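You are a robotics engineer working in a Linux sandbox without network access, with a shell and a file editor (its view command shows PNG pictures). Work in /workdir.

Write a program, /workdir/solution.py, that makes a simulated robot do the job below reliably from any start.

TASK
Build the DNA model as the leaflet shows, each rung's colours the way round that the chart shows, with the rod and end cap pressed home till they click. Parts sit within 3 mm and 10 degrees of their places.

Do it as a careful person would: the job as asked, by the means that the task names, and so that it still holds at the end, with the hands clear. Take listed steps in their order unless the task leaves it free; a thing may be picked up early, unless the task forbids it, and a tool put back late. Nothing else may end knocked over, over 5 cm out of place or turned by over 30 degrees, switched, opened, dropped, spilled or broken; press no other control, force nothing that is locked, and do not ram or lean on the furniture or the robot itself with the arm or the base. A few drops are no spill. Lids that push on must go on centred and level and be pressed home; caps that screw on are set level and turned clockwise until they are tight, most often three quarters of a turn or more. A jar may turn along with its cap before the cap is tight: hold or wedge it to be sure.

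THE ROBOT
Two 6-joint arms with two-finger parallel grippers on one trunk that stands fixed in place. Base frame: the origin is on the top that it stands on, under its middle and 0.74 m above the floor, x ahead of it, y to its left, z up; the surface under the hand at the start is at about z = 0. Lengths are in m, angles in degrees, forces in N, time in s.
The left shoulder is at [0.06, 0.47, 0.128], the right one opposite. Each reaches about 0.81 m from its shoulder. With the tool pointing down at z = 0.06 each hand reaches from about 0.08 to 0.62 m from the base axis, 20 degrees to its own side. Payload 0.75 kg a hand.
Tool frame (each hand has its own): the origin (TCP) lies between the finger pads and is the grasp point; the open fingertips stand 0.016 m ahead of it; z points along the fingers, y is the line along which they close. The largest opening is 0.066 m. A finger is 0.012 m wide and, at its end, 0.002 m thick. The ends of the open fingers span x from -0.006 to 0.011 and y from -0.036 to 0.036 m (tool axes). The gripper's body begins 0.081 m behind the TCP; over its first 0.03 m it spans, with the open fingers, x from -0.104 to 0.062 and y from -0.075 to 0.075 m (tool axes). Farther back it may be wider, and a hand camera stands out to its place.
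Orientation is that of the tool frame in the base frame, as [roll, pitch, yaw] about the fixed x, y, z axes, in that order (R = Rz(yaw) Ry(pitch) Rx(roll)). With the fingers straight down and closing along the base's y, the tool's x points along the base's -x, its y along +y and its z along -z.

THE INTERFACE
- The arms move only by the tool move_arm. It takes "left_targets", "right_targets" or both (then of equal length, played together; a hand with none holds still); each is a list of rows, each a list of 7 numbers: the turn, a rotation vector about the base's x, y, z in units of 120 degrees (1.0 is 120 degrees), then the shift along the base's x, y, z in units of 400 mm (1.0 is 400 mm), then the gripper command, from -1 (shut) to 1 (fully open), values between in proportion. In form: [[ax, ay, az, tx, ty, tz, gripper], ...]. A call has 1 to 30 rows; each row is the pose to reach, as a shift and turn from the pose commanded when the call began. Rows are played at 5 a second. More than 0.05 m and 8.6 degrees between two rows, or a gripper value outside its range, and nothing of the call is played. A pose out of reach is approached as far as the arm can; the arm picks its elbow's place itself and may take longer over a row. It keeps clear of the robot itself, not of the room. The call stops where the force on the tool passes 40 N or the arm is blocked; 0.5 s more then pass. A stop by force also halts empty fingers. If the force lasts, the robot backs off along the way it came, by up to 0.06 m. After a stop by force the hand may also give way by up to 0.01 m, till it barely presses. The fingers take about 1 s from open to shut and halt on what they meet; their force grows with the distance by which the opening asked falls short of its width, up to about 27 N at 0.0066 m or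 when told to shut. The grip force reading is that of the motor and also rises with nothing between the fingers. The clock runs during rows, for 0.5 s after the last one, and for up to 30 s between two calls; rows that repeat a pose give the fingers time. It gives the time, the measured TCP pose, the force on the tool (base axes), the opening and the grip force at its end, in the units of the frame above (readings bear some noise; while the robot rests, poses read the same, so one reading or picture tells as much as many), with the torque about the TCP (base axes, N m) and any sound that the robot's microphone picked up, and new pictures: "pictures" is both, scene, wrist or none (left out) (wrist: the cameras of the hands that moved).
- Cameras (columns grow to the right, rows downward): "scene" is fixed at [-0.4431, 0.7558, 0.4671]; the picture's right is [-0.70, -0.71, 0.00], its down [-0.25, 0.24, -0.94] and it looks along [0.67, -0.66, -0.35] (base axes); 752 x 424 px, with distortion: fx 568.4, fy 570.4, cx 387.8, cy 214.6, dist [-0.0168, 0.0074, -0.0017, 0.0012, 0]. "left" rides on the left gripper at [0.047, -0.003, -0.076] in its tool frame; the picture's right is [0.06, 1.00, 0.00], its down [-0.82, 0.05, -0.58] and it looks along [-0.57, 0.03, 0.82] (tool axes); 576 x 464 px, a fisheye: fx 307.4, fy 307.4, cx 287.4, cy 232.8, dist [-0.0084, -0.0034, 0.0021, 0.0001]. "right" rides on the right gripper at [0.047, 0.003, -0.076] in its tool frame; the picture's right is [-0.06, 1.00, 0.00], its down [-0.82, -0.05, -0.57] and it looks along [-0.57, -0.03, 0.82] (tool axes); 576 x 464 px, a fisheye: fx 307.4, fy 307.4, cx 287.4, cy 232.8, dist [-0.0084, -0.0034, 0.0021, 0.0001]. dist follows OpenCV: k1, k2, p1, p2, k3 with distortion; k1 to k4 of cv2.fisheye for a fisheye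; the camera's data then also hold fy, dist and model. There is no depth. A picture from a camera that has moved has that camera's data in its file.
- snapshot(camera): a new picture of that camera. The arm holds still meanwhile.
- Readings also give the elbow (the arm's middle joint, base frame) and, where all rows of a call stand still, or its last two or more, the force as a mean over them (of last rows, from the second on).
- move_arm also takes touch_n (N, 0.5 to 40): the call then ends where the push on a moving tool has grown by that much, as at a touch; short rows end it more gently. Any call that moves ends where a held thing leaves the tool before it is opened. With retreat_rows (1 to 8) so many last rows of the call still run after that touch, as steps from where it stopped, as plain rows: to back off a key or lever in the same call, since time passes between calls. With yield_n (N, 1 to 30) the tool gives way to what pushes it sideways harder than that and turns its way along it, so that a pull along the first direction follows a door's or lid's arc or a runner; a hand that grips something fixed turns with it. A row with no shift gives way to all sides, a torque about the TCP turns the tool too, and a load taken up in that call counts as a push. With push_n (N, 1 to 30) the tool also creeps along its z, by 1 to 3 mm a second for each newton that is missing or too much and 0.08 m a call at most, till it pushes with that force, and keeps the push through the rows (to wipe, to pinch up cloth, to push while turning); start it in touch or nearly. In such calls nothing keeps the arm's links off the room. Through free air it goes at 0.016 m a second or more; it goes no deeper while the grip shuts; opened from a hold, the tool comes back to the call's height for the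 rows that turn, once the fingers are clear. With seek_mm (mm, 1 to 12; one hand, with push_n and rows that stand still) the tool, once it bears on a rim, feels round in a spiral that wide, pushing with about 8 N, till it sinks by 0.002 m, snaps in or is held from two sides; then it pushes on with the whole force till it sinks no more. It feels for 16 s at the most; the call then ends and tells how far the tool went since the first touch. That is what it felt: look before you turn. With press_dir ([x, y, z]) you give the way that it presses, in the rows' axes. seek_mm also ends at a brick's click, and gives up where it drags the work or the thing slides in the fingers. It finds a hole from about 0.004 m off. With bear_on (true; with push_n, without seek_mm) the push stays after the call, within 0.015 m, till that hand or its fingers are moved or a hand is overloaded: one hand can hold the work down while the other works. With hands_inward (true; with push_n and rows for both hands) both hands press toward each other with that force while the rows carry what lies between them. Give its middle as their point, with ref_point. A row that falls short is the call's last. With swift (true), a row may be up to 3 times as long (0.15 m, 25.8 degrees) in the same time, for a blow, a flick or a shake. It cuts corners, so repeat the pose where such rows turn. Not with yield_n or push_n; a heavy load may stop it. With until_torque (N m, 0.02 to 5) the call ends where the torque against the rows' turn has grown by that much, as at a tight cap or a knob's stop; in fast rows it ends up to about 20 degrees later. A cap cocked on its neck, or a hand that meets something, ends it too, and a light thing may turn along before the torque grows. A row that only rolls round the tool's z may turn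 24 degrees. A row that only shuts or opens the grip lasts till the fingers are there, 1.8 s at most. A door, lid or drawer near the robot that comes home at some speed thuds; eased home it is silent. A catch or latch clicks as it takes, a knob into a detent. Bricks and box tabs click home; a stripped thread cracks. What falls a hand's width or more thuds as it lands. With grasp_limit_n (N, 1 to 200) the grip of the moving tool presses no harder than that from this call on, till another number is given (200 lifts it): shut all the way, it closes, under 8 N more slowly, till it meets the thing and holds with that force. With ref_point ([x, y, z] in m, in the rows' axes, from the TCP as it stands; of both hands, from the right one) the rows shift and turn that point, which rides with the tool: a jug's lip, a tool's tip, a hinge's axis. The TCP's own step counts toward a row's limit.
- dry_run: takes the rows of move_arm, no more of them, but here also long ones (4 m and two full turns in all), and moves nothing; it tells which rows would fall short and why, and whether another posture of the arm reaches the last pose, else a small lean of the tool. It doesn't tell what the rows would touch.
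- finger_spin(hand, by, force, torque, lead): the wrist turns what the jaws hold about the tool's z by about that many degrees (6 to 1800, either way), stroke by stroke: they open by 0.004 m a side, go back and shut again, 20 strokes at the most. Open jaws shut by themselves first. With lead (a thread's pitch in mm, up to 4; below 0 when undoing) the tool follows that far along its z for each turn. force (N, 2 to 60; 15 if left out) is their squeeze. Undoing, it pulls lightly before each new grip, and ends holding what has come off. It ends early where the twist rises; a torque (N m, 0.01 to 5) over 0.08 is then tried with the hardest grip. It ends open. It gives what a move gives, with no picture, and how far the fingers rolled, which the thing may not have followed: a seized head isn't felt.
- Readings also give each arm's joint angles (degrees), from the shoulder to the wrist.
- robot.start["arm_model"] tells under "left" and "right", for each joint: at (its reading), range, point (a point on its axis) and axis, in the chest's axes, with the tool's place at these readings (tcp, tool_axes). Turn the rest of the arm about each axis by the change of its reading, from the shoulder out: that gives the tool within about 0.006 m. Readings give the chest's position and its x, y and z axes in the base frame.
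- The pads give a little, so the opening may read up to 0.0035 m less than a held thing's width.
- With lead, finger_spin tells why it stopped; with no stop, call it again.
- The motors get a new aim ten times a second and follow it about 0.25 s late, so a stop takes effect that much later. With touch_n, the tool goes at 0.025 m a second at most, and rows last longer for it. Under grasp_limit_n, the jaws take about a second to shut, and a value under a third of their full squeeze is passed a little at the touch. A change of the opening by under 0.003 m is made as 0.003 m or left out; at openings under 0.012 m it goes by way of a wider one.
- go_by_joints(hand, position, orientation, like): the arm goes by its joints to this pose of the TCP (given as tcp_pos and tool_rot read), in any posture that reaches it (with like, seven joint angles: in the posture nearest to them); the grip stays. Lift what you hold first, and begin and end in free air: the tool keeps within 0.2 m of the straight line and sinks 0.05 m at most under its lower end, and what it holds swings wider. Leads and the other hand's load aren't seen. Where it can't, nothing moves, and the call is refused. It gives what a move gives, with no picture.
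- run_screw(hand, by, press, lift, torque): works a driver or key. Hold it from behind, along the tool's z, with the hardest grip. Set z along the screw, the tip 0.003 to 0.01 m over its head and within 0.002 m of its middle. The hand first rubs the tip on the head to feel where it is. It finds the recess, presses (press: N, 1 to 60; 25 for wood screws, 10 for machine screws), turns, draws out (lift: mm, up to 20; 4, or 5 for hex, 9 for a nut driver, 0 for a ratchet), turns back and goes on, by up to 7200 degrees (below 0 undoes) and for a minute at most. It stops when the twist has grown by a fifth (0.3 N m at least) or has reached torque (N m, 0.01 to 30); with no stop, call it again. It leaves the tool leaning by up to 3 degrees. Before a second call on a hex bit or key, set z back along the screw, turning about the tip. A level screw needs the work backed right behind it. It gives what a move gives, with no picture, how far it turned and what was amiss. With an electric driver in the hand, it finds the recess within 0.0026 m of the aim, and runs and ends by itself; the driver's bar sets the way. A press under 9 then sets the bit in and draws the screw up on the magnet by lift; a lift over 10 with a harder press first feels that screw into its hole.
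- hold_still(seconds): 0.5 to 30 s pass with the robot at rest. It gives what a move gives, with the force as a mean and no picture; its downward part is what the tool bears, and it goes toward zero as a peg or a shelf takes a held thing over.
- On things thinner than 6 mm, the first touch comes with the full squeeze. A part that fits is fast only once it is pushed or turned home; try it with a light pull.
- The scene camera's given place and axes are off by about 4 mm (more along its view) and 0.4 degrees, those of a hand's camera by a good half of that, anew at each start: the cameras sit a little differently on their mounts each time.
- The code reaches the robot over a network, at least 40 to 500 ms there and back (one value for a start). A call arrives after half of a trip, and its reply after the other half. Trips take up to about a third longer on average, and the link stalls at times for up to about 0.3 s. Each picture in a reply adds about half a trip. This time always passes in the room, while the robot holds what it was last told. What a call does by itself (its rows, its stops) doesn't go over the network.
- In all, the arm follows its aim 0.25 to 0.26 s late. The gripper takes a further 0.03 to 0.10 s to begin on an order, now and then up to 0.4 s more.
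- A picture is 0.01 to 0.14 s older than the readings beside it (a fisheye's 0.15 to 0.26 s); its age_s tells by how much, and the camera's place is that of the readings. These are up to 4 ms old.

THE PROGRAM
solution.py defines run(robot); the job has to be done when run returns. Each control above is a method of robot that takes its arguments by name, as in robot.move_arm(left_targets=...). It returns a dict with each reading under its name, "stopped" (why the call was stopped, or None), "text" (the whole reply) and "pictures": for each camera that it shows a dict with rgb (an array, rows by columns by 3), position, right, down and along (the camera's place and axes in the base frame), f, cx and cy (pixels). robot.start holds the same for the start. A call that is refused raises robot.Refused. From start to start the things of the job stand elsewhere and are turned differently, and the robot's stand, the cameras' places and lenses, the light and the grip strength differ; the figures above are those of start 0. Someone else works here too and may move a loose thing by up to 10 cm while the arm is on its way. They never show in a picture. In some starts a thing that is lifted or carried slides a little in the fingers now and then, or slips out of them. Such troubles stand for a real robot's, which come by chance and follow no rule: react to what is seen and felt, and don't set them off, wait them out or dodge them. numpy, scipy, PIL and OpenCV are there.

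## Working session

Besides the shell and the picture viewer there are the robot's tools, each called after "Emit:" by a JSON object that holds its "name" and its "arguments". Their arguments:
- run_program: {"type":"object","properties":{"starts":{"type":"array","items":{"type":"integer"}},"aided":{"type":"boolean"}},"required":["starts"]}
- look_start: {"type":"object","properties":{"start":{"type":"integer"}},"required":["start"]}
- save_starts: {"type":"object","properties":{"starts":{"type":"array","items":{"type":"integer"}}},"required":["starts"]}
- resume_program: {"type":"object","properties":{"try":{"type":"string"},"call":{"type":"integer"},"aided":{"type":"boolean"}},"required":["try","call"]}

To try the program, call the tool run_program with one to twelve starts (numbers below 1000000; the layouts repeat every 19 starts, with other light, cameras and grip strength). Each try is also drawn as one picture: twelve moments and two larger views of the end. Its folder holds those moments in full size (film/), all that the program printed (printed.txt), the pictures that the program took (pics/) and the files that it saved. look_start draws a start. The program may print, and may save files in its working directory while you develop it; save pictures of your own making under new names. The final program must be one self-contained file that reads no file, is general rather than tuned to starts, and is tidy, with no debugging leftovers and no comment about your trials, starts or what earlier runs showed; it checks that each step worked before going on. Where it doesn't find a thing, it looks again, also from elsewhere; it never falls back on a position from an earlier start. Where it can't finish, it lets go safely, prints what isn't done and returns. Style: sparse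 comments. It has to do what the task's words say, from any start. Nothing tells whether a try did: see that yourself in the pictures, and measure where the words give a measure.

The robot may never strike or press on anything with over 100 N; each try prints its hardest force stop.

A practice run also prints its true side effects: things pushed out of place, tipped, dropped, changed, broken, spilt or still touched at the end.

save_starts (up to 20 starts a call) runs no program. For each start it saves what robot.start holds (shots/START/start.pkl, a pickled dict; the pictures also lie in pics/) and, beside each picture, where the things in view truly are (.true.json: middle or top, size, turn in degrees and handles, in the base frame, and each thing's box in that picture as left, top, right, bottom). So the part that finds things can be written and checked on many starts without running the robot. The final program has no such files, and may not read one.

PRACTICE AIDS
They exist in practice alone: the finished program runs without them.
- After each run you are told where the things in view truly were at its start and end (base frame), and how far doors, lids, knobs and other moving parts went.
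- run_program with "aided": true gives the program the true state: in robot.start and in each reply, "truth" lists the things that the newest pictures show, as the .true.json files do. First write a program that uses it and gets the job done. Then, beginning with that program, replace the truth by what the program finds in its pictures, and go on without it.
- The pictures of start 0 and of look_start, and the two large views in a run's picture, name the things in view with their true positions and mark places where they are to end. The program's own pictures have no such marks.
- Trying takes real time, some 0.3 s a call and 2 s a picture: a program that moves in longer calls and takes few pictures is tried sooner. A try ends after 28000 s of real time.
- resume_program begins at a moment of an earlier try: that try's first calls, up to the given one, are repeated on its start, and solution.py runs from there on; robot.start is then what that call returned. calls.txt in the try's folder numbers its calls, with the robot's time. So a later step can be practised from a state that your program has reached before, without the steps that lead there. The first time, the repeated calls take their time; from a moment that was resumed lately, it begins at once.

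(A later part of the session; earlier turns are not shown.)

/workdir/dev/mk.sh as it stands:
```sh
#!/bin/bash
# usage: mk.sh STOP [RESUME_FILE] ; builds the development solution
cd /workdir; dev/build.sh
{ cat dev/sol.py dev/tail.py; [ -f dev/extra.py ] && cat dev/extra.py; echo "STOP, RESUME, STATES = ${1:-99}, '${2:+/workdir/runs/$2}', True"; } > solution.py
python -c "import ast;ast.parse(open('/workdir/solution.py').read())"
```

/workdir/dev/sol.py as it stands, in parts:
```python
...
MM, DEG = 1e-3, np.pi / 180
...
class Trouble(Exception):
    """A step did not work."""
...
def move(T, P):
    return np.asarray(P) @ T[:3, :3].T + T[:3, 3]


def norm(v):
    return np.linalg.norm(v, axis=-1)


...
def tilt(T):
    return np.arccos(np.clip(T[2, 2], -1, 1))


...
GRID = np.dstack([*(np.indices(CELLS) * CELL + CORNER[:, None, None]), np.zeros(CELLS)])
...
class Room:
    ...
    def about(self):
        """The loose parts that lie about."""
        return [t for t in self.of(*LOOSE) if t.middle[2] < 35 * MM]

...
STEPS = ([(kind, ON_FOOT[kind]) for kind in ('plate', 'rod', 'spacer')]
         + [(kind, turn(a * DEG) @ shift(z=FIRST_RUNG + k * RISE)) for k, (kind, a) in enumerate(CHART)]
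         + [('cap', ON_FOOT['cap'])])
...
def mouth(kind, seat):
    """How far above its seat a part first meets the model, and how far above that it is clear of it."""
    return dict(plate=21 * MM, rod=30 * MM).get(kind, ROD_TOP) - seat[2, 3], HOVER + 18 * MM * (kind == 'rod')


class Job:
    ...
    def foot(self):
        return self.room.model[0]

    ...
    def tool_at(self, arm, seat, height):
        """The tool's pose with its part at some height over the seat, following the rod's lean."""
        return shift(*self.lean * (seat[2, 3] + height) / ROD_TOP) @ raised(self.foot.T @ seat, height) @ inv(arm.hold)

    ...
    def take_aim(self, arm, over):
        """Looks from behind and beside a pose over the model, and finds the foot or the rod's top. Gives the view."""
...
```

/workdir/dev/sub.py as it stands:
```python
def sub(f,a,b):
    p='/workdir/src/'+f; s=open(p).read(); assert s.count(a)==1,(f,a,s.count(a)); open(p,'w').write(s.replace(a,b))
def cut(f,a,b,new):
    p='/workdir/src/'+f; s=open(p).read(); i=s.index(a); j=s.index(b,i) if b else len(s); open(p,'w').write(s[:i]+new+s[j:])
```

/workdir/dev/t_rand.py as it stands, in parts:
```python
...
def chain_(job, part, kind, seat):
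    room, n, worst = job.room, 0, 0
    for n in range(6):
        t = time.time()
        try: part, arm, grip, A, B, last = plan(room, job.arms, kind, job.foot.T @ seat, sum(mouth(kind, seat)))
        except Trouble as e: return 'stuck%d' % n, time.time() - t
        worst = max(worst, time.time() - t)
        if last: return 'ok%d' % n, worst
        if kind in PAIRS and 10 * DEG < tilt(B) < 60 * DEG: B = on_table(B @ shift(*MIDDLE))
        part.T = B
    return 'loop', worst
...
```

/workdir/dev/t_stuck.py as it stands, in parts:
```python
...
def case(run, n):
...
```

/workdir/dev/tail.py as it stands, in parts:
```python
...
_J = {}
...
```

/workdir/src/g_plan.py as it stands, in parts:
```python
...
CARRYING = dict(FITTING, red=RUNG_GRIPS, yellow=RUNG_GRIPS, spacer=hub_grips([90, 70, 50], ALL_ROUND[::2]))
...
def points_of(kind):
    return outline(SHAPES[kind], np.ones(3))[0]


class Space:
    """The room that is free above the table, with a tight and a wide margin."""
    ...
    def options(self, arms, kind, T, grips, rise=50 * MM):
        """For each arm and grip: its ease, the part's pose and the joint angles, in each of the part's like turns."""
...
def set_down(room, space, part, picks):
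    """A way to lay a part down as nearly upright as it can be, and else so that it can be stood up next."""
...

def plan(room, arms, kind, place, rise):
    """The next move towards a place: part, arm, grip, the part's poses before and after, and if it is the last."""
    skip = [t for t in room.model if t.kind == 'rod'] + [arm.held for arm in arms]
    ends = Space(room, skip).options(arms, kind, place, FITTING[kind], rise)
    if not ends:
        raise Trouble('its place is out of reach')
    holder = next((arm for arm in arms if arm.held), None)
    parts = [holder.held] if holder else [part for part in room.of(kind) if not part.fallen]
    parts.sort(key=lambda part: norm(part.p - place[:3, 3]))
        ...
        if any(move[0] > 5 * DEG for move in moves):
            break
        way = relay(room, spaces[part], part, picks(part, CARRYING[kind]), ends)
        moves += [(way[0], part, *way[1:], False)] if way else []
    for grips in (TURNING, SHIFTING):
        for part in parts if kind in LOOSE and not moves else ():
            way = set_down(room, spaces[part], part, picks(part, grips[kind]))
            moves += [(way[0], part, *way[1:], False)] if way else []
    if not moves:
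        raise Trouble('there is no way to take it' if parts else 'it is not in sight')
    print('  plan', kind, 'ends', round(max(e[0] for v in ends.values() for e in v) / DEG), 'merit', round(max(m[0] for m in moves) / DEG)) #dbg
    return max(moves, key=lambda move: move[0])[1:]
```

View /tmp/a.jpg

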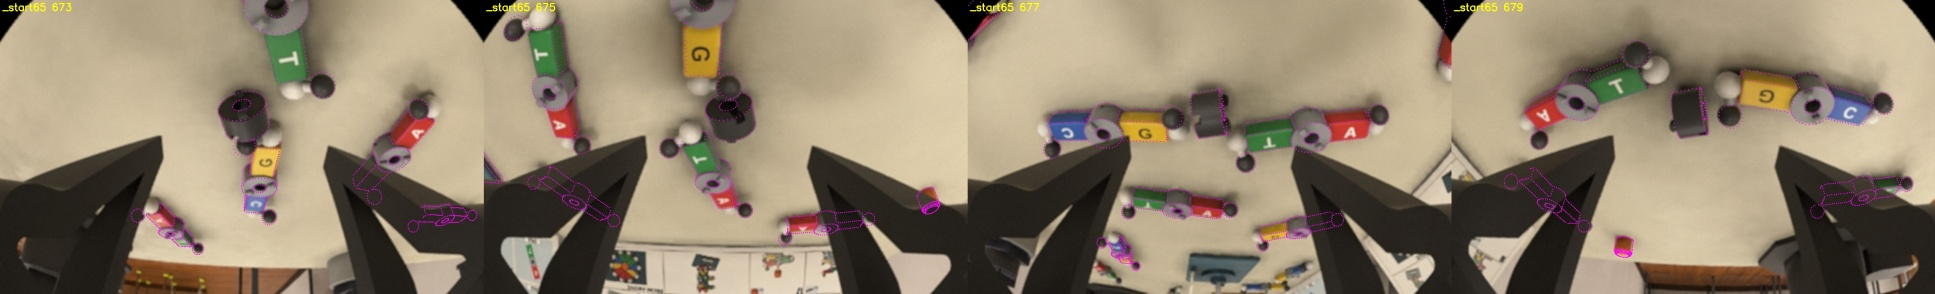

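```bash
cd /workdir/dev; python - <<'EOF'
from sub import *
sub('g_plan.py', """def plan(room, arms""", """def make_room(room, arms, parts):
    \"\"\"The moves that take a close neighbour away from parts that are hemmed in.\"\"\"
    P = np.vstack([move(part.T, points_of(part.kind))[::6] for part in parts])
    for other in room.about():
        if not other.fallen and other not in parts and norm(move(other.T, points_of(other.kind))[:, None] - P).min() < 30 * MM:
            space = Space(room, [other])
            picks = space.options(arms, other.kind, other.T, CARRYING[other.kind])
            space.wide[norm(GRID[:, :, None] - P[::4]).min(2) < 45 * MM] += MM
            way = set_down(room, space, other, picks)
            if way:
                yield way[0], other, *way[1:], False


def plan(room, arms""")
sub('g_plan.py', """    if not moves:
        raise Trouble('there is no way""", """    if parts and not moves and not holder:
        moves = list(make_room(room, arms, parts))
    if not moves:
        raise Trouble('there is no way""")
EOF
./mk.sh 99; cat > q.py <<'EOF'
from t_stuck import *
job, part, views, truth = case('043_start65', 679)
room = job.room; seat = STEPS[len(room.model) - 1][1]
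for k in range(6):
    t = time.time()
    p, arm, grip, A, B, last = plan(room, job.arms, part.kind, job.foot.T @ seat, sum(mouth(part.kind, seat)))
    P(p.kind, arm.side, grip.name, A[:3, 3].round(3), B[:3, 3].round(3), round(tilt(B) / DEG), last, round(time.time() - t, 1)); p.T = B
    if last: break
EOF
python q.py; sed -i 's/^        if last: return/        if last: return/; s/part, arm, grip, A, B, last = plan/part, arm, grip, A, B, last = plan/; s/if kind in PAIRS and 10/if part.kind in PAIRS and 10/' t_rand.py; timeout 500 python t_rand.py round 1060 1110; grep -n "^[0-9]* " ../runs/043_start65/calls.txt | sed -n 386,393p
```

```text
yellow left (4, 48, (0, 0, 12.5)) [0.22  0.191 0.   ] [0.18  0.192 0.   ] 0 False 0.5
spacer left (180, 180, (0, 0, 9.0)) [0.283 0.206 0.013] [0.3   0.251 0.013] 90 False 1.5
spacer left (0, 51, (0, 0, 13)) [0.3   0.251 0.013] [0.244 0.032 0.   ] 0 False 0.2
spacer left (120, 70, (0, 0, 12.5)) [0.244 0.032 0.   ] [0.244 0.    0.   ] 0 False 0.2
spacer right (84, 48, (0, 0, 12.5)) [0.244 0.    0.   ] [ 0.328 -0.136  0.03 ] 0 True 0.1
[(('cap', 'edge', 'ok1'), 7), (('cap', 'edge', 'ok2'), 5), (('cap', 'over', 'ok2'), 11), (('cap', 'up', 'ok0'), 5), (('cap', 'up', 'ok1'), 2), (('spacer', 'edge', 'ok1'), 6), (('spacer', 'edge', 'ok2'), 1), (('spacer', 'edge', 'ok3'), 3), (('spacer', 'over', 'ok2'), 4), (('spacer', 'up', 'ok0'), 2), (('spacer', 'up', 'ok1'), 4)] worst 6.6
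386:386 628.7 s move_arm
387:387 628.8 s snapshot
388:388 633.1 s move_arm
389:389 633.2 s snapshot
390:390 639.6 s move_arm
391:391 639.7 s snapshot
392:392 646.0 s hold_still
393:393 650.0 s move_arm
```

Emit:
{"name": "run_program", "arguments": {"starts": [65,69,70,71,72,73,74,75], "aided": true}}

```text
start 65: the program ran to its end; ended at 1460 s after 861 calls; force stops 0; side effects: none; picture: runs/044_start65/film.png
truly, at the start (base frame, m): model foot middle [0.333, -0.13, 0.017], turned -92.0 degrees; black spacer middle [0.338, 0.345, 0.01], turned 111.0 degrees; red and green rung middle [0.108, -0.185, 0.012], turned 97.0 degrees; red and green rung middle [0.428, 0.333, 0.012], turned -75.0 degrees; yellow and blue rung middle [0.22, 0.196, 0.012], turned 0.0 degrees; yellow and blue rung middle [0.406, 0.058, 0.012], turned -150.0 degrees; yellow and blue rung middle [0.404, -0.499, 0.012], turned 127.0 degrees; red and green rung middle [0.269, 0.098, 0.012], turned -9.0 degrees; yellow and blue rung middle [0.474, -0.135, 0.012], turned -107.0 degrees; red and green rung middle [0.117, 0.285, 0.012], turned 17.0 degrees; red and green rung middle [0.358, 0.205, 0.012], turned 20.0 degrees; yellow and blue rung middle [0.178, -0.051, 0.012], turned -90.0 degrees; yellow and blue rung middle [0.454, -0.254, 0.012], turned -2.0 degrees; red and green rung middle [0.245, -0.343, 0.012], turned -108.0 degrees; name plate middle [0.389, -0.387, 0.043], turned 1.0 degrees; centre rod middle [0.462, -0.386, 0.13], turned -89.0 degrees
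truly, at the end (base frame, m): model foot middle [0.333, -0.13, 0.017], turned -92.0 degrees; black spacer middle [0.333, -0.131, 0.04], turned 52.0 degrees; red and green rung middle [0.333, -0.13, 0.057], turned -93.0 degrees; red and green rung middle [0.333, -0.131, 0.233], turned -56.0 degrees; yellow and blue rung middle [0.332, -0.131, 0.217], turned -92.0 degrees; yellow and blue rung middle [0.332, -0.131, 0.121], turned -127.0 degrees; yellow and blue rung middle [0.332, -0.131, 0.105], turned -163.0 degrees; red and green rung middle [0.332, -0.131, 0.073], turned 125.0 degrees; yellow and blue rung middle [0.332, -0.131, 0.089], turned -18.0 degrees; red and green rung middle [0.333, -0.131, 0.185], turned 15.0 degrees; red and green rung middle [0.333, -0.13, 0.169], turned -20.0 degrees; yellow and blue rung middle [0.332, -0.13, 0.201], turned 51.0 degrees; yellow and blue rung middle [0.333, -0.13, 0.153], turned 124.0 degrees; red and green rung middle [0.333, -0.131, 0.137], turned 89.0 degrees; name plate middle [0.286, -0.129, 0.028], turned -92.0 degrees; centre rod middle [0.333, -0.13, 0.134], turned -45.0 degrees
16 steps; ['61:plate:dropped', '91:plate:it is not where it was', '151:rod:dropped', '320:yellow:stopped in row 6 (right hand):', '609:red:dropped']

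start 69: the program ran to its end; ended at 1556 s after 891 calls; force stops 0; side effects: none; picture: runs/044_start69/film.png
truly, at the start (base frame, m): model foot middle [0.228, -0.04, 0.017], turned 0.0 degrees; black spacer middle [0.248, 0.165, 0.01], turned -174.0 degrees; red and green rung middle [0.252, -0.252, 0.012], turned 176.0 degrees; red and green rung middle [0.468, 0.358, 0.012], turned -125.0 degrees; yellow and blue rung middle [0.158, 0.109, 0.012], turned 75.0 degrees; yellow and blue rung middle [0.318, 0.087, 0.012], turned -164.0 degrees; yellow and blue rung middle [0.387, -0.085, 0.012], turned -170.0 degrees; red and green rung middle [0.222, 0.366, 0.012], turned -161.0 degrees; yellow and blue rung middle [0.358, -0.168, 0.012], turned 169.0 degrees; red and green rung middle [0.228, 0.273, 0.012], turned 4.0 degrees; red and green rung middle [0.442, 0.225, 0.012], turned 9.0 degrees; yellow and blue rung middle [0.203, -0.156, 0.012], turned -3.0 degrees; yellow and blue rung middle [0.436, -0.306, 0.012], turned -38.0 degrees; red and green rung middle [0.126, -0.301, 0.012], turned -124.0 degrees; name plate middle [0.405, -0.419, 0.043], turned 1.0 degrees; centre rod middle [0.478, -0.418, 0.13], turned -89.0 degrees
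truly, at the end (base frame, m): model foot middle [0.228, -0.04, 0.017], turned 0.0 degrees; black spacer middle [0.228, -0.04, 0.04], turned 144.0 degrees; red and green rung middle [0.228, -0.04, 0.057], turned 0.0 degrees; red and green rung middle [0.229, -0.04, 0.137], turned -180.0 degrees; yellow and blue rung middle [0.228, -0.04, 0.089], turned 73.0 degrees; yellow and blue rung middle [0.228, -0.04, 0.105], turned -72.0 degrees; yellow and blue rung middle [0.228, -0.04, 0.217], turned 0.0 degrees; red and green rung middle [0.228, -0.04, 0.233], turned 36.0 degrees; yellow and blue rung middle [0.228, -0.04, 0.153], turned -143.0 degrees; red and green rung middle [0.228, -0.04, 0.073], turned -143.0 degrees; red and green rung middle [0.228, -0.04, 0.185], turned 108.0 degrees; yellow and blue rung middle [0.228, -0.04, 0.121], turned -35.0 degrees; yellow and blue rung middle [0.228, -0.04, 0.201], turned 144.0 degrees; red and green rung middle [0.229, -0.04, 0.169], turned 72.0 degrees; name plate middle [0.228, -0.085, 0.028], turned 1.0 degrees; end cap middle [0.228, -0.04, 0.254], turned 128.0 degrees
16 steps; ['61:plate:dropped', '121:rod:dropped', '548:yellow:dropped', '592:yellow:dropped', '705:cap:dropped', '761:cap:dropped', '805:cap:dropped']

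start 70: the program ran to its end; ended at 1888 s after 1052 calls; force stops 0; side effects: none; picture: runs/044_start70/film.png
truly, at the start (base frame, m): model foot middle [0.248, -0.016, 0.017], turned 107.0 degrees; black spacer middle [0.311, 0.298, 0.01], turned 0.0 degrees; red and green rung middle [0.278, -0.243, 0.012], turned -179.0 degrees; red and green rung middle [0.403, 0.318, 0.012], turned 158.0 degrees; yellow and blue rung middle [0.172, 0.217, 0.012], turned -14.0 degrees; yellow and blue rung middle [0.445, -0.041, 0.012], turned 9.0 degrees; yellow and blue rung middle [0.437, -0.317, 0.012], turned 1.0 degrees; red and green rung middle [0.351, 0.155, 0.012], turned 106.0 degrees; yellow and blue rung middle [0.432, -0.139, 0.012], turned -176.0 degrees; red and green rung middle [0.197, 0.351, 0.012], turned -72.0 degrees; red and green rung middle [0.459, 0.122, 0.012], turned -126.0 degrees; yellow and blue rung middle [0.258, -0.161, 0.012], turned 159.0 degrees; yellow and blue rung middle [0.42, -0.234, 0.012], turned 22.0 degrees; red and green rung middle [0.199, -0.389, 0.012], turned 93.0 degrees; name plate middle [0.397, -0.406, 0.043], turned -4.0 degrees; centre rod middle [0.47, -0.411, 0.13], turned -94.0 degrees
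truly, at the end (base frame, m): model foot middle [0.249, -0.016, 0.017], turned 107.0 degrees; black spacer middle [0.248, -0.016, 0.04], turned -108.0 degrees; red and green rung middle [0.249, -0.016, 0.073], turned -37.0 degrees; red and green rung middle [0.249, -0.016, 0.233], turned 143.0 degrees; yellow and blue rung middle [0.249, -0.016, 0.105], turned 36.0 degrees; yellow and blue rung middle [0.248, -0.016, 0.217], turned 107.0 degrees; yellow and blue rung middle [0.248, -0.016, 0.201], turned -109.0 degrees; red and green rung middle [0.249, -0.016, 0.057], turned 107.0 degrees; yellow and blue rung middle [0.249, -0.016, 0.153], turned -37.0 degrees; red and green rung middle [0.249, -0.016, 0.169], turned 180.0 degrees; red and green rung middle [0.249, -0.016, 0.137], turned -73.0 degrees; yellow and blue rung middle [0.249, -0.016, 0.089], turned 180.0 degrees; yellow and blue rung middle [0.249, -0.016, 0.121], turned 72.0 degrees; red and green rung middle [0.249, -0.016, 0.185], turned -145.0 degrees; name plate middle [0.293, -0.002, 0.028], turned -73.0 degrees; end cap middle [0.249, -0.016, 0.254], turned 15.0 degrees
16 steps; ['61:plate:dropped', '123:rod:dropped', '196:spacer:dropped', '417:red:dropped', '488:yellow:dropped', '549:yellow:dropped', '597:yellow:dropped', '805:yellow:it is not in sight', '890:yellow:it is not in sight']

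start 71: the program ran to its end; ended at 1540 s after 886 calls; force stops 0; side effects: none; picture: runs/044_start71/film.png
truly, at the start (base frame, m): model foot middle [0.234, 0.02, 0.017], turned -90.0 degrees; black spacer middle [0.259, 0.504, 0.01], turned -61.0 degrees; red and green rung middle [0.244, -0.258, 0.012], turned 106.0 degrees; red and green rung middle [0.374, 0.315, 0.012], turned 1.0 degrees; yellow and blue rung middle [0.142, 0.249, 0.012], turned -23.0 degrees; yellow and blue rung middle [0.366, 0.168, 0.012], turned -174.0 degrees; yellow and blue rung middle [0.363, -0.295, 0.012], turned 1.0 degrees; red and green rung middle [0.199, 0.154, 0.012], turned -171.0 degrees; yellow and blue rung middle [0.366, -0.069, 0.012], turned -65.0 degrees; red and green rung middle [0.224, 0.374, 0.012], turned 85.0 degrees; red and green rung middle [0.3, 0.244, 0.012], turned 6.0 degrees; yellow and blue rung middle [0.199, -0.119, 0.012], turned -22.0 degrees; yellow and blue rung middle [0.382, -0.193, 0.012], turned -19.0 degrees; red and green rung middle [0.098, -0.307, 0.012], turned -70.0 degrees; name plate middle [0.304, -0.395, 0.043], turned 1.0 degrees; centre rod middle [0.377, -0.393, 0.13], turned -89.0 degrees
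truly, at the end (base frame, m): model foot middle [0.234, 0.02, 0.017], turned -90.0 degrees; black spacer middle [0.234, 0.02, 0.04], turned 54.0 degrees; red and green rung middle [0.234, 0.019, 0.233], turned -54.0 degrees; red and green rung middle [0.234, 0.02, 0.185], turned 18.0 degrees; yellow and blue rung middle [0.234, 0.02, 0.105], turned -162.0 degrees; yellow and blue rung middle [0.234, 0.02, 0.201], turned 54.0 degrees; yellow and blue rung middle [0.234, 0.02, 0.217], turned -90.0 degrees; red and green rung middle [0.234, 0.02, 0.057], turned -91.0 degrees; yellow and blue rung middle [0.234, 0.02, 0.121], turned -126.0 degrees; red and green rung middle [0.234, 0.02, 0.169], turned -17.0 degrees; red and green rung middle [0.234, 0.02, 0.137], turned 90.0 degrees; yellow and blue rung middle [0.234, 0.019, 0.089], turned -18.0 degrees; yellow and blue rung middle [0.234, 0.02, 0.153], turned 127.0 degrees; red and green rung middle [0.234, 0.02, 0.073], turned 125.0 degrees; name plate middle [0.188, 0.021, 0.028], turned -90.0 degrees; end cap middle [0.234, 0.02, 0.254], turned 178.0 degrees
16 steps; ['62:plate:dropped', '125:rod:dropped', '260:red:dropped', '304:red:dropped', '430:yellow:dropped', '475:yellow:dropped', '608:red:dropped']

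start 72: the program ran to its end; ended at 1374 s after 765 calls; force stops 0; side effects: none; picture: runs/044_start72/film.png
truly, at the start (base frame, m): model foot middle [0.173, 0.015, 0.017], turned -111.0 degrees; black spacer middle [0.131, 0.354, 0.01], turned 152.0 degrees; red and green rung middle [0.04, -0.18, 0.012], turned 160.0 degrees; red and green rung middle [0.426, 0.403, 0.012], turned -74.0 degrees; yellow and blue rung middle [0.347, 0.019, 0.012], turned -162.0 degrees; yellow and blue rung middle [0.274, 0.198, 0.012], turned -67.0 degrees; yellow and blue rung middle [0.399, -0.293, 0.012], turned -7.0 degrees; red and green rung middle [0.394, 0.265, 0.012], turned 157.0 degrees; yellow and blue rung middle [0.382, -0.107, 0.012], turned 17.0 degrees; red and green rung middle [0.04, 0.234, 0.012], turned -142.0 degrees; red and green rung middle [0.251, 0.495, 0.012], turned 1.0 degrees; yellow and blue rung middle [0.242, -0.161, 0.012], turned -162.0 degrees; yellow and blue rung middle [0.392, -0.215, 0.012], turned -2.0 degrees; red and green rung middle [0.175, -0.344, 0.012], turned -92.0 degrees; name plate middle [0.322, -0.385, 0.043], turned -7.0 degrees; centre rod middle [0.394, -0.394, 0.13], turned -97.0 degrees
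truly, at the end (base frame, m): model foot middle [0.173, 0.015, 0.017], turned -111.0 degrees; black spacer middle [0.173, 0.015, 0.04], turned -147.0 degrees; red and green rung middle [0.173, 0.015, 0.073], turned 104.0 degrees; red and green rung middle [0.173, 0.015, 0.057], turned -111.0 degrees; yellow and blue rung middle [0.173, 0.014, 0.105], turned 177.0 degrees; yellow and blue rung middle [0.173, 0.014, 0.121], turned -147.0 degrees; yellow and blue rung middle [0.173, 0.015, 0.201], turned 34.0 degrees; red and green rung middle [0.173, 0.014, 0.185], turned -3.0 degrees; yellow and blue rung middle [0.173, 0.015, 0.217], turned -110.0 degrees; red and green rung middle [0.173, 0.014, 0.169], turned -39.0 degrees; red and green rung middle [0.173, 0.014, 0.137], turned 69.0 degrees; yellow and blue rung middle [0.173, 0.015, 0.089], turned -39.0 degrees; yellow and blue rung middle [0.173, 0.014, 0.153], turned 105.0 degrees; red and green rung middle [0.173, 0.015, 0.233], turned -75.0 degrees; name plate middle [0.129, 0.031, 0.028], turned 69.0 degrees; end cap middle [0.173, 0.015, 0.254], turned -10.0 degrees
16 steps; ['62:plate:dropped', '125:rod:dropped', '314:yellow:dropped', '398:yellow:dropped', '681:red:dropped']

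start 73: the program ran to its end; ended at 1889 s after 1103 calls; force stops 0; side effects: none; picture: runs/044_start73/film.png
truly, at the start (base frame, m): model foot middle [0.195, 0.036, 0.017], turned -88.0 degrees; black spacer middle [0.167, 0.207, 0.01], turned -168.0 degrees; red and green rung middle [0.256, -0.496, 0.012], turned 149.0 degrees; red and green rung middle [0.398, 0.356, 0.012], turned 29.0 degrees; yellow and blue rung middle [0.265, 0.494, 0.012], turned -180.0 degrees; yellow and blue rung middle [0.374, 0.154, 0.012], turned 152.0 degrees; yellow and blue rung middle [0.392, -0.253, 0.012], turned 25.0 degrees; red and green rung middle [0.045, 0.262, 0.012], turned 0.0 degrees; yellow and blue rung middle [0.41, 0.016, 0.012], turned -73.0 degrees; red and green rung middle [0.407, 0.461, 0.012], turned -20.0 degrees; red and green rung middle [0.404, 0.248, 0.012], turned 0.0 degrees; yellow and blue rung middle [0.221, -0.114, 0.012], turned -158.0 degrees; yellow and blue rung middle [0.359, -0.121, 0.012], turned -46.0 degrees; red and green rung middle [0.245, -0.258, 0.012], turned -145.0 degrees; name plate middle [0.301, -0.358, 0.043], turned 0.0 degrees; centre rod middle [0.374, -0.358, 0.13], turned -90.0 degrees
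truly, at the end (base frame, m): model foot middle [0.195, 0.036, 0.017], turned -88.0 degrees; black spacer middle [0.195, 0.036, 0.04], turned 56.0 degrees; red and green rung middle [0.195, 0.036, 0.185], turned 21.0 degrees; red and green rung middle [0.195, 0.036, 0.137], turned 91.0 degrees; yellow and blue rung middle [0.195, 0.036, 0.105], turned -160.0 degrees; yellow and blue rung middle [0.195, 0.036, 0.121], turned -124.0 degrees; yellow and blue rung middle [0.195, 0.036, 0.201], turned 57.0 degrees; red and green rung middle [0.195, 0.036, 0.057], turned -88.0 degrees; yellow and blue rung middle [0.195, 0.036, 0.153], turned 127.0 degrees; red and green rung middle [0.195, 0.036, 0.169], turned -16.0 degrees; red and green rung middle [0.195, 0.035, 0.233], turned -52.0 degrees; yellow and blue rung middle [0.195, 0.036, 0.089], turned -16.0 degrees; yellow and blue rung middle [0.195, 0.036, 0.217], turned -88.0 degrees; red and green rung middle [0.195, 0.036, 0.073], turned 128.0 degrees; name plate middle [0.149, 0.034, 0.028], turned -87.0 degrees; end cap middle [0.195, 0.036, 0.254], turned -5.0 degrees
16 steps; ['62:plate:dropped', '121:rod:dropped', '283:yellow:dropped', '436:red:dropped', '520:red:dropped', '569:red:dropped', '649:red:dropped', '950:red:it is not in sight', '1008:red:it is not in sight']

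start 74: the program ran to its end; ended at 1324 s after 680 calls; force stops 0; side effects: none; picture: runs/044_start74/film.png
truly, at the start (base frame, m): model foot middle [0.192, -0.039, 0.017], turned 72.0 degrees; black spacer middle [0.242, 0.221, 0.01], turned -119.0 degrees; red and green rung middle [0.277, -0.244, 0.012], turned 167.0 degrees; red and green rung middle [0.419, 0.299, 0.012], turned 67.0 degrees; yellow and blue rung middle [0.325, -0.017, 0.012], turned -85.0 degrees; yellow and blue rung middle [0.371, 0.433, 0.012], turned 147.0 degrees; yellow and blue rung middle [0.426, -0.376, 0.012], turned -5.0 degrees; red and green rung middle [0.294, 0.109, 0.012], turned 172.0 degrees; yellow and blue rung middle [0.421, -0.139, 0.012], turned -180.0 degrees; red and green rung middle [0.153, 0.127, 0.012], turned 144.0 degrees; red and green rung middle [0.438, 0.17, 0.012], turned 24.0 degrees; yellow and blue rung middle [0.441, -0.026, 0.012], turned -112.0 degrees; yellow and blue rung middle [0.428, -0.28, 0.012], turned -2.0 degrees; red and green rung middle [0.287, -0.357, 0.012], turned -26.0 degrees; name plate middle [0.258, -0.467, 0.043], turned 5.0 degrees; centre rod middle [0.33, -0.461, 0.13], turned -85.0 degrees
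truly, at the end (base frame, m): model foot middle [0.192, -0.039, 0.017], turned 72.0 degrees; red and green rung middle [0.192, -0.039, 0.073], turned -72.0 degrees; red and green rung middle [0.192, -0.039, 0.057], turned 73.0 degrees; yellow and blue rung middle [0.192, -0.039, 0.105], turned -1.0 degrees; yellow and blue rung middle [0.192, -0.039, 0.153], turned -72.0 degrees; yellow and blue rung middle [0.192, -0.039, 0.121], turned 35.0 degrees; red and green rung middle [0.192, -0.039, 0.137], turned -108.0 degrees; yellow and blue rung middle [0.192, -0.039, 0.201], turned -144.0 degrees; red and green rung middle [0.193, -0.039, 0.169], turned 144.0 degrees; red and green rung middle [0.192, -0.039, 0.185], turned -180.0 degrees; yellow and blue rung middle [0.192, -0.039, 0.217], turned 72.0 degrees; yellow and blue rung middle [0.192, -0.039, 0.089], turned 144.0 degrees; red and green rung middle [0.192, -0.039, 0.233], turned 109.0 degrees; name plate middle [0.237, -0.053, 0.028], turned 72.0 degrees; end cap middle [0.192, -0.039, 0.254], turned 35.0 degrees; parts block middle [0.283, -0.467, 0.017], turned -85.0 degrees
16 steps; ['62:plate:dropped', '124:rod:dropped', '518:yellow:stopped in row 4 (left hand): ']

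start 75: the program ran to its end; ended at 1443 s after 827 calls; force stops 0; side effects: none; picture: runs/044_start75/film.png
truly, at the start (base frame, m): model foot middle [0.256, -0.023, 0.017], turned 107.0 degrees; black spacer middle [0.367, 0.467, 0.01], turned -45.0 degrees; red and green rung middle [0.27, -0.254, 0.012], turned -172.0 degrees; red and green rung middle [0.145, 0.168, 0.012], turned 173.0 degrees; yellow and blue rung middle [0.292, 0.202, 0.012], turned -25.0 degrees; yellow and blue rung middle [0.377, 0.365, 0.012], turned 175.0 degrees; yellow and blue rung middle [0.427, -0.306, 0.012], turned -127.0 degrees; red and green rung middle [0.279, 0.115, 0.012], turned 3.0 degrees; yellow and blue rung middle [0.42, -0.193, 0.012], turned 177.0 degrees; red and green rung middle [0.202, 0.4, 0.012], turned -145.0 degrees; red and green rung middle [0.421, 0.15, 0.012], turned 112.0 degrees; yellow and blue rung middle [0.278, -0.154, 0.012], turned 179.0 degrees; yellow and blue rung middle [0.42, -0.114, 0.012], turned -166.0 degrees; red and green rung middle [0.282, -0.35, 0.012], turned 8.0 degrees; name plate middle [0.265, -0.451, 0.043], turned -25.0 degrees; centre rod middle [0.331, -0.482, 0.13], turned -115.0 degrees
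truly, at the end (base frame, m): model foot middle [0.257, -0.025, 0.017], turned 107.0 degrees; black spacer middle [0.257, -0.025, 0.04], turned -108.0 degrees; red and green rung middle [0.257, -0.025, 0.169], turned 178.0 degrees; red and green rung middle [0.257, -0.025, 0.137], turned -73.0 degrees; yellow and blue rung middle [0.257, -0.025, 0.105], turned 35.0 degrees; yellow and blue rung middle [0.257, -0.025, 0.201], turned -109.0 degrees; yellow and blue rung middle [0.257, -0.026, 0.217], turned 107.0 degrees; red and green rung middle [0.257, -0.025, 0.073], turned -37.0 degrees; yellow and blue rung middle [0.257, -0.025, 0.153], turned -38.0 degrees; red and green rung middle [0.257, -0.025, 0.233], turned 143.0 degrees; red and green rung middle [0.257, -0.025, 0.057], turned 107.0 degrees; yellow and blue rung middle [0.257, -0.025, 0.089], turned 179.0 degrees; yellow and blue rung middle [0.257, -0.025, 0.121], turned 71.0 degrees; red and green rung middle [0.257, -0.026, 0.185], turned -146.0 degrees; name plate middle [0.301, -0.012, 0.028], turned -73.0 degrees; centre rod middle [0.257, -0.025, 0.134], turned -15.0 degrees
16 steps; ['62:plate:dropped', '125:rod:dropped', '164:rod:the grip missed', '429:yellow:dropped', '703:red:dropped']
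```

```bash
cd /workdir; cp dev/extra.py dev/probe_slip.py; cp -r src bak/src_044; cat src/d_calib.py; cat > dev/extra.py <<'EOF'
_enter, _step = Job.enter, Job.step
def _kind(job): return ('plate', 'rod', 'spacer', 'red')[int(round(job.foot.p[0] * 1000)) % 1 + _WHICH(job)]
def _WHICH(job):
    x = job.foot.p[0]
    return 0 if x < .16 else 1 if x < .255 else 2 if x < .35 else 3
def _enter2(self, arm, seat):
    if arm.held.kind == _kind(self):
        self.take_aim(arm, self.tool_at(arm, seat, sum(mouth(arm.held.kind, seat))))
        _J['n'] = _J.get('n', 0) + 1
        raise Trouble('it does not go in')
    return _enter(self, arm, seat)
def note_trouble(kind, error):
    _J.setdefault('troubles', []).append('%d:%s:%s' % (_J['robot'].n, kind, str(error)[:30]))
    if len(_J['troubles']) > 2: raise error
_print = print
def print(*a):
    _print(*a)
    if str(a[0]).startswith('Stopped'): _b.print(*a)
Job.enter = _enter2
EOF
dev/mk.sh 99
```

```text
# ---------------------------------------------------------------- self-calibration

PLAY = np.r_[[.3 * MM] * 3, [.08 * DEG] * 3]
SPAN = np.array([(-40, 0, 10), (0, 0, 10), (40, 0, 10)]) * MM


def adjust(links, softness, steps=3):
    """Fits the arms' geometry and the things' places on the table to matched points in many views."""
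    if not links:
        return
    views, things = (list(dict.fromkeys(link[k] for link in links)) for k in (0, 1))
    geometries = list(dict.fromkeys(view.geometry for view in views))
    sizes = [16] * len(geometries) + [6] * len(views) + [3] * len(things)
    slots = dict(zip(geometries + views + things, np.split(np.arange(sum(sizes)), np.cumsum(sizes))))
    prior = np.concatenate([g.spread for g in geometries] + [PLAY] * len(views) + [(.1, .1, 1)] * len(things)) ** -2
    for _ in range(steps):
        state = np.concatenate([g.x - g.guess for g in geometries] + [v.play for v in views] + [np.zeros(3 * len(things))])
        H, b = np.diag(prior), prior * state
        slopes = {}
        for view in views:
            C = view.geometry.camera(view.q)
            slopes[view] = np.array([untwist(inv(view.geometry.camera(view.q, d)) @ C) for d in np.eye(16) * 1e-5]).T / 1e-5
        for view, thing, P, n, found, weight in links:
            r, J = view.misfit(thing.T, P, n, found)
            J = np.c_[J @ slopes[view], -J, J @ carry_over(inv(view.T) @ thing.T)[:, (0, 1, 5)]]
            weight = weight / (1 + (r / softness) ** 2)
            at = np.r_[slots[view.geometry], slots[view], slots[thing]]
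            H[np.ix_(at, at)] += J.T @ (J * weight[:, None])
            b[at] += J.T @ (weight * r)
        x = -np.linalg.solve(H, b)
        for geometry in geometries:
            geometry.x = geometry.x + x[slots[geometry]]
        for view in views:
            view.play = view.play + x[slots[view]]
            view.T = view.geometry.camera(view.q) @ twist(view.play)
        for thing in things:
            dx, dy, da = x[slots[thing]]
            thing.T = thing.T @ pose(rz(da), (dx, dy, 0))


def alike(a, b, distance, angle=15 * DEG):
    """Whether two sightings may be one thing."""
    turned = abs(wrap(yaw(a.T) - yaw(b.T), 2 * np.pi if a.kind in PAIRS else np.pi))
    return a.kind == b.kind and norm(a.p - b.p) < distance and (turned < angle or a.kind in ('spacer', 'cap'))


def pair_up(new, known, motions, distance):
    """Of several motions takes the one that lays most new things on known ones, and gives those pairs."""
    best, best_score = {}, 0
    for M, cost in motions:
        pairs, score = {}, -cost
        for thing in new:
            moved = Thing(thing.kind, M @ thing.T)
            near = [k for k in known if alike(moved, k, distance)]
            if near:
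                pairs[thing] = min(near, key=lambda k: norm(k.p - moved.p))
                score += 1 - .5 * norm(pairs[thing].p - moved.p) / distance
        if score > best_score:
            best, best_score = pairs, score
    return best


def chart_one_side(views):
    """Strings one arm's views together by the things that they share."""
    things, links = [], []
    for view in views:
        view.prepare()
        sightings = view.spot()
        new = [s[0] for s in sightings]
        steps = [k.p - t.p for t in new for k in things if alike(t, k, .05)] + [np.zeros(3)]
        pairs = pair_up(new, things, [(shift(*d), norm(d) / .07) for d in steps], .022)
        for thing, P, uv in sightings:
            if thing not in pairs:
                things.append(thing)
            weight = np.full(2 * len(P), .3 if thing.kind in PAIRS else .03)
            links.append((view, pairs.get(thing, thing), P.repeat(2, 0), np.tile(np.eye(2), (len(P), 1)), uv.repeat(2, 0), weight))
        for softness in (20, 4):
            adjust(links, softness, 2)
    return links


def find_mount(views):
    """Places a camera on its hand by the corners of the open fingertips."""
    view, geometry = views[0], views[0].geometry
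    light = np.max([v.linear[..., 1] / (v.table[1] / 255) ** 2.2 for v in views], 0)
    tips = move(inv(geometry.nominal), [(8 * MM, s * view.opening / 2, 16 * MM) for s in (-1, 1)])
    corners = []
    for s, guess in zip((-1, 1), view.pixel(tips)):
        grid = guess + np.mgrid[-24:24:.25, -24:24:.25].transpose(1, 2, 0)
        patch = view.sample(light, grid)
        dark = grid[patch < np.percentile(patch, (3, 60)).mean()]
        reach = dark @ (-s * .6, -.8)
        corners.append(dark[reach > reach.max() - .3].mean(0))
    x = np.zeros(3)
    for _ in range(4):
        error = (view.pixel(tips - x) - corners).ravel()
        slope = np.array([(view.pixel(tips - x - d) - corners).ravel() - error for d in np.eye(3) * 1e-5]).T / 1e-5
        x -= np.linalg.lstsq(slope, error, rcond=None)[0]
    if np.abs(error).max() < 1.5 and norm(x) < 12 * MM:
        geometry.guess[10:13] = geometry.x[10:13] = x
        geometry.spread[10:13] = .5 * MM


def calibrate_roughly(views):
    """Finds both arms' geometry from where the parts appear in the survey pictures. Gives the parts."""
    left, right = (chart_one_side([v for v in views if v.geometry.side == side]) for side in SIDES)
    if not left or not right:
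        raise Trouble('no parts in sight')

    def swing(side, a):
        return shift(*shoulder(side)) @ turn(a) @ shift(*-shoulder(side))

    angles = np.arange(-6, 6.1, 1.5) * DEG
    motions = [(swing('left', -a) @ swing('right', b), np.hypot(a, b) * 5) for a in angles for b in angles]
    pairs = pair_up(*(list(dict.fromkeys(link[1] for link in links)) for links in (right, left)), motions, .02)
    links = left + [(view, pairs.get(thing, thing), *rest) for view, thing, *rest in right]
    for softness in (40, 10, 3):
        adjust(links, softness)
    things = []
    for _, thing, *_ in links:
        if not any(alike(thing, other, .02) for other in things):
            things.append(thing)
    for view in views:
        view.prepare()
    return things


def calibrate_finely(views, things):
    for reach in (5, 3, 2):
        links = []
        for view in views:
            for thing in things:
                if thing.kind in (*PAIRS, 'foot') and norm(thing.p - view.eye) < .48 and view.shows(move(thing.T, SPAN)).any():
                    *match, sought = view.edges(thing, things, reach)
                    r = view.misfit(thing.T, *match[:3])[0]
                    if (np.abs(r) < .6 * reach).sum() > max(.5 * sought, 12):
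                        links.append((view, thing, *match[:3], match[3] * min(1, 30 / len(r)) ** .5))
        adjust(links, .15 * reach + .3)
    print('calibration', len(links), np.median(np.abs(np.concatenate([l[0].misfit(l[1].T, *l[2:5])[0] for l in links])))) #dbg
```

Emit:
{"name": "run_program", "arguments": {"starts": [57,59,58,61], "aided": true}}

```text
start 57: the program ran to its end; ended at 199 s after 109 calls; force stops 0; side effects: none; picture: runs/045_start57/film.png
truly, at the start (base frame, m): model foot middle [0.131, -0.013, 0.017], turned 101.0 degrees; black spacer middle [0.362, 0.131, 0.01], turned -149.0 degrees; red and green rung middle [0.141, -0.232, 0.012], turned -167.0 degrees; red and green rung middle [0.349, 0.361, 0.012], turned -85.0 degrees; yellow and blue rung middle [0.152, 0.183, 0.012], turned 5.0 degrees; yellow and blue rung middle [0.317, 0.044, 0.012], turned -9.0 degrees; yellow and blue rung middle [0.341, -0.511, 0.012], turned -34.0 degrees; red and green rung middle [0.179, 0.115, 0.012], turned 3.0 degrees; yellow and blue rung middle [0.303, -0.081, 0.012], turned -58.0 degrees; red and green rung middle [0.202, 0.267, 0.012], turned -1.0 degrees; red and green rung middle [0.324, 0.19, 0.012], turned 0.0 degrees; yellow and blue rung middle [0.116, -0.151, 0.012], turned -2.0 degrees; yellow and blue rung middle [0.314, -0.206, 0.012], turned 166.0 degrees; red and green rung middle [0.029, -0.345, 0.012], turned 2.0 degrees; name plate middle [0.238, -0.363, 0.043], turned -13.0 degrees; centre rod middle [0.309, -0.379, 0.13], turned -103.0 degrees
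truly, at the end (base frame, m): model foot middle [0.131, -0.013, 0.017], turned 101.0 degrees; black spacer middle [0.362, 0.131, 0.01], turned -149.0 degrees; red and green rung middle [0.141, -0.232, 0.012], turned -167.0 degrees; red and green rung middle [0.349, 0.361, 0.012], turned -85.0 degrees; yellow and blue rung middle [0.152, 0.183, 0.012], turned 5.0 degrees; yellow and blue rung middle [0.317, 0.044, 0.012], turned -9.0 degrees; yellow and blue rung middle [0.341, -0.511, 0.012], turned -34.0 degrees; red and green rung middle [0.179, 0.115, 0.012], turned 3.0 degrees; yellow and blue rung middle [0.303, -0.081, 0.012], turned -58.0 degrees; red and green rung middle [0.202, 0.267, 0.012], turned -1.0 degrees; red and green rung middle [0.324, 0.19, 0.012], turned 0.0 degrees; yellow and blue rung middle [0.116, -0.151, 0.012], turned -2.0 degrees; yellow and blue rung middle [0.314, -0.206, 0.012], turned 166.0 degrees; red and green rung middle [0.029, -0.345, 0.012], turned 2.0 degrees; name plate middle [0.376, -0.062, 0.017], turned 98.0 degrees; centre rod middle [0.308, -0.38, 0.13], turned -103.0 degrees
Stopped at the plate: it does not go in. Not fitted: plate, rod, spacer, red rung, red rung, yellow rung, yellow rung, yellow rung, red rung, yellow rung, red rung, red rung, yellow rung, yellow rung, red rung, cap.
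0 steps; ['62:plate:it does not go in', '81:plate:it does not go in', '101:plate:it does not go in']

start 59: the program ran to its end; ended at 258 s after 131 calls; force stops 0; side effects: none; picture: runs/045_start59/film.png
truly, at the start (base frame, m): model foot middle [0.239, -0.009, 0.017], turned -96.0 degrees; black spacer middle [0.41, 0.391, 0.01], turned 177.0 degrees; red and green rung middle [0.214, -0.255, 0.012], turned 176.0 degrees; red and green rung middle [0.411, 0.303, 0.012], turned -8.0 degrees; yellow and blue rung middle [0.219, 0.194, 0.012], turned 179.0 degrees; yellow and blue rung middle [0.44, 0.084, 0.012], turned 177.0 degrees; yellow and blue rung middle [0.395, -0.309, 0.012], turned 12.0 degrees; red and green rung middle [0.234, 0.119, 0.012], turned -10.0 degrees; yellow and blue rung middle [0.428, 0.015, 0.012], turned -2.0 degrees; red and green rung middle [0.138, 0.313, 0.012], turned -64.0 degrees; red and green rung middle [0.431, 0.228, 0.012], turned -7.0 degrees; yellow and blue rung middle [0.227, -0.155, 0.012], turned 151.0 degrees; yellow and blue rung middle [0.398, -0.199, 0.012], turned -1.0 degrees; red and green rung middle [0.212, -0.38, 0.012], turned 142.0 degrees; name plate middle [0.351, -0.408, 0.043], turned -11.0 degrees; centre rod middle [0.423, -0.421, 0.13], turned -101.0 degrees
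truly, at the end (base frame, m): model foot middle [0.239, -0.009, 0.017], turned -96.0 degrees; black spacer middle [0.41, 0.391, 0.01], turned 177.0 degrees; red and green rung middle [0.214, -0.255, 0.012], turned 176.0 degrees; red and green rung middle [0.411, 0.303, 0.012], turned -8.0 degrees; yellow and blue rung middle [0.219, 0.194, 0.012], turned 179.0 degrees; yellow and blue rung middle [0.44, 0.084, 0.012], turned 177.0 degrees; yellow and blue rung middle [0.395, -0.309, 0.012], turned 12.0 degrees; red and green rung middle [0.234, 0.119, 0.012], turned -10.0 degrees; yellow and blue rung middle [0.428, 0.015, 0.012], turned -2.0 degrees; red and green rung middle [0.138, 0.313, 0.012], turned -64.0 degrees; red and green rung middle [0.431, 0.228, 0.012], turned -7.0 degrees; yellow and blue rung middle [0.227, -0.155, 0.012], turned 151.0 degrees; yellow and blue rung middle [0.398, -0.199, 0.012], turned -1.0 degrees; red and green rung middle [0.212, -0.38, 0.012], turned 142.0 degrees; name plate middle [0.194, -0.004, 0.028], turned 84.0 degrees; centre rod middle [0.091, -0.221, 0.005], turned -72.0 degrees
Stopped at the rod: it does not go in. Not fitted: rod, spacer, red rung, red rung, yellow rung, yellow rung, yellow rung, red rung, yellow rung, red rung, red rung, yellow rung, yellow rung, red rung, cap.
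1 steps; ['85:rod:it does not go in', '103:rod:it does not go in', '121:rod:it does not go in']

start 58: the program ran to its end; ended at 350 s after 171 calls; force stops 0; side effects: none; picture: runs/045_start58/film.png
truly, at the start (base frame, m): model foot middle [0.267, -0.002, 0.017], turned -83.0 degrees; black spacer middle [0.403, 0.501, 0.01], turned -86.0 degrees; red and green rung middle [0.24, -0.223, 0.012], turned -169.0 degrees; red and green rung middle [0.138, 0.358, 0.012], turned 5.0 degrees; yellow and blue rung middle [0.281, 0.235, 0.012], turned -6.0 degrees; yellow and blue rung middle [0.424, 0.078, 0.012], turned -80.0 degrees; yellow and blue rung middle [0.383, -0.313, 0.012], turned 1.0 degrees; red and green rung middle [0.273, 0.13, 0.012], turned -4.0 degrees; yellow and blue rung middle [0.385, -0.06, 0.012], turned 89.0 degrees; red and green rung middle [0.297, 0.343, 0.012], turned 21.0 degrees; red and green rung middle [0.423, 0.234, 0.012], turned -18.0 degrees; yellow and blue rung middle [0.276, -0.141, 0.012], turned 171.0 degrees; yellow and blue rung middle [0.433, -0.191, 0.012], turned -10.0 degrees; red and green rung middle [0.177, -0.377, 0.012], turned 81.0 degrees; name plate middle [0.378, -0.4, 0.043], turned -1.0 degrees; centre rod middle [0.451, -0.401, 0.13], turned -91.0 degrees
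truly, at the end (base frame, m): model foot middle [0.267, -0.002, 0.017], turned -83.0 degrees; black spacer middle [0.462, -0.029, 0.01], turned 109.0 degrees; red and green rung middle [0.24, -0.223, 0.012], turned -169.0 degrees; red and green rung middle [0.138, 0.358, 0.012], turned 5.0 degrees; yellow and blue rung middle [0.281, 0.235, 0.012], turned -6.0 degrees; yellow and blue rung middle [0.424, 0.078, 0.012], turned -80.0 degrees; yellow and blue rung middle [0.383, -0.313, 0.012], turned 1.0 degrees; red and green rung middle [0.273, 0.13, 0.012], turned -4.0 degrees; yellow and blue rung middle [0.385, -0.06, 0.012], turned 89.0 degrees; red and green rung middle [0.297, 0.343, 0.012], turned 21.0 degrees; red and green rung middle [0.423, 0.234, 0.012], turned -18.0 degrees; yellow and blue rung middle [0.276, -0.141, 0.012], turned 171.0 degrees; yellow and blue rung middle [0.433, -0.191, 0.012], turned -10.0 degrees; red and green rung middle [0.177, -0.377, 0.012], turned 81.0 degrees; name plate middle [0.222, -0.008, 0.028], turned 98.0 degrees; centre rod middle [0.267, -0.002, 0.134], turned -23.0 degrees
Stopped at the spacer: it does not go in. Not fitted: spacer, red rung, red rung, yellow rung, yellow rung, yellow rung, red rung, yellow rung, red rung, red rung, yellow rung, yellow rung, red rung, cap.
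2 steps; ['115:spacer:it does not go in', '130:spacer:it does not go in', '163:spacer:it does not go in']

start 61: the program ran to its end; ended at 341 s after 206 calls; force stops 0; side effects: none; picture: runs/045_start61/film.png
truly, at the start (base frame, m): model foot middle [0.421, 0.037, 0.017], turned -100.0 degrees; black spacer middle [0.203, 0.395, 0.01], turned -20.0 degrees; red and green rung middle [0.288, -0.196, 0.012], turned -85.0 degrees; red and green rung middle [0.388, 0.305, 0.012], turned -4.0 degrees; yellow and blue rung middle [0.421, 0.495, 0.012], turned -170.0 degrees; yellow and blue rung middle [0.432, 0.169, 0.012], turned -173.0 degrees; yellow and blue rung middle [0.323, -0.468, 0.012], turned 38.0 degrees; red and green rung middle [0.395, 0.39, 0.012], turned -159.0 degrees; yellow and blue rung middle [0.436, -0.116, 0.012], turned 179.0 degrees; red and green rung middle [0.147, 0.286, 0.012], turned 111.0 degrees; red and green rung middle [0.424, 0.24, 0.012], turned 0.0 degrees; yellow and blue rung middle [0.221, 0.016, 0.012], turned -118.0 degrees; yellow and blue rung middle [0.464, -0.206, 0.012], turned -4.0 degrees; red and green rung middle [0.2, -0.327, 0.012], turned -77.0 degrees; name plate middle [0.387, -0.342, 0.043], turned 34.0 degrees; centre rod middle [0.447, -0.301, 0.13], turned -56.0 degrees
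truly, at the end (base frame, m): model foot middle [0.421, 0.037, 0.017], turned -100.0 degrees; black spacer middle [0.421, 0.037, 0.04], turned -135.0 degrees; red and green rung middle [0.288, -0.196, 0.012], turned -85.0 degrees; red and green rung middle [0.388, 0.305, 0.012], turned -4.0 degrees; yellow and blue rung middle [0.421, 0.495, 0.012], turned -170.0 degrees; yellow and blue rung middle [0.432, 0.169, 0.012], turned -173.0 degrees; yellow and blue rung middle [0.323, -0.468, 0.012], turned 38.0 degrees; red and green rung middle [0.395, 0.39, 0.012], turned -159.0 degrees; yellow and blue rung middle [0.436, -0.116, 0.012], turned 179.0 degrees; red and green rung middle [0.243, 0.132, 0.012], turned -66.0 degrees; red and green rung middle [0.424, 0.24, 0.012], turned 0.0 degrees; yellow and blue rung middle [0.221, 0.016, 0.012], turned -118.0 degrees; yellow and blue rung middle [0.464, -0.206, 0.012], turned -4.0 degrees; red and green rung middle [0.2, -0.327, 0.012], turned -77.0 degrees; name plate middle [0.376, 0.046, 0.028], turned 80.0 degrees; centre rod middle [0.421, 0.037, 0.134], turned 6.0 degrees
Stopped at the red rung: no clear way. Not fitted: red rung, red rung, yellow rung, yellow rung, yellow rung, red rung, yellow rung, red rung, red rung, yellow rung, yellow rung, red rung, cap.
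3 steps; ['159:red:it does not go in', '195:red:it does not go in', '196:red:no clear way']
```

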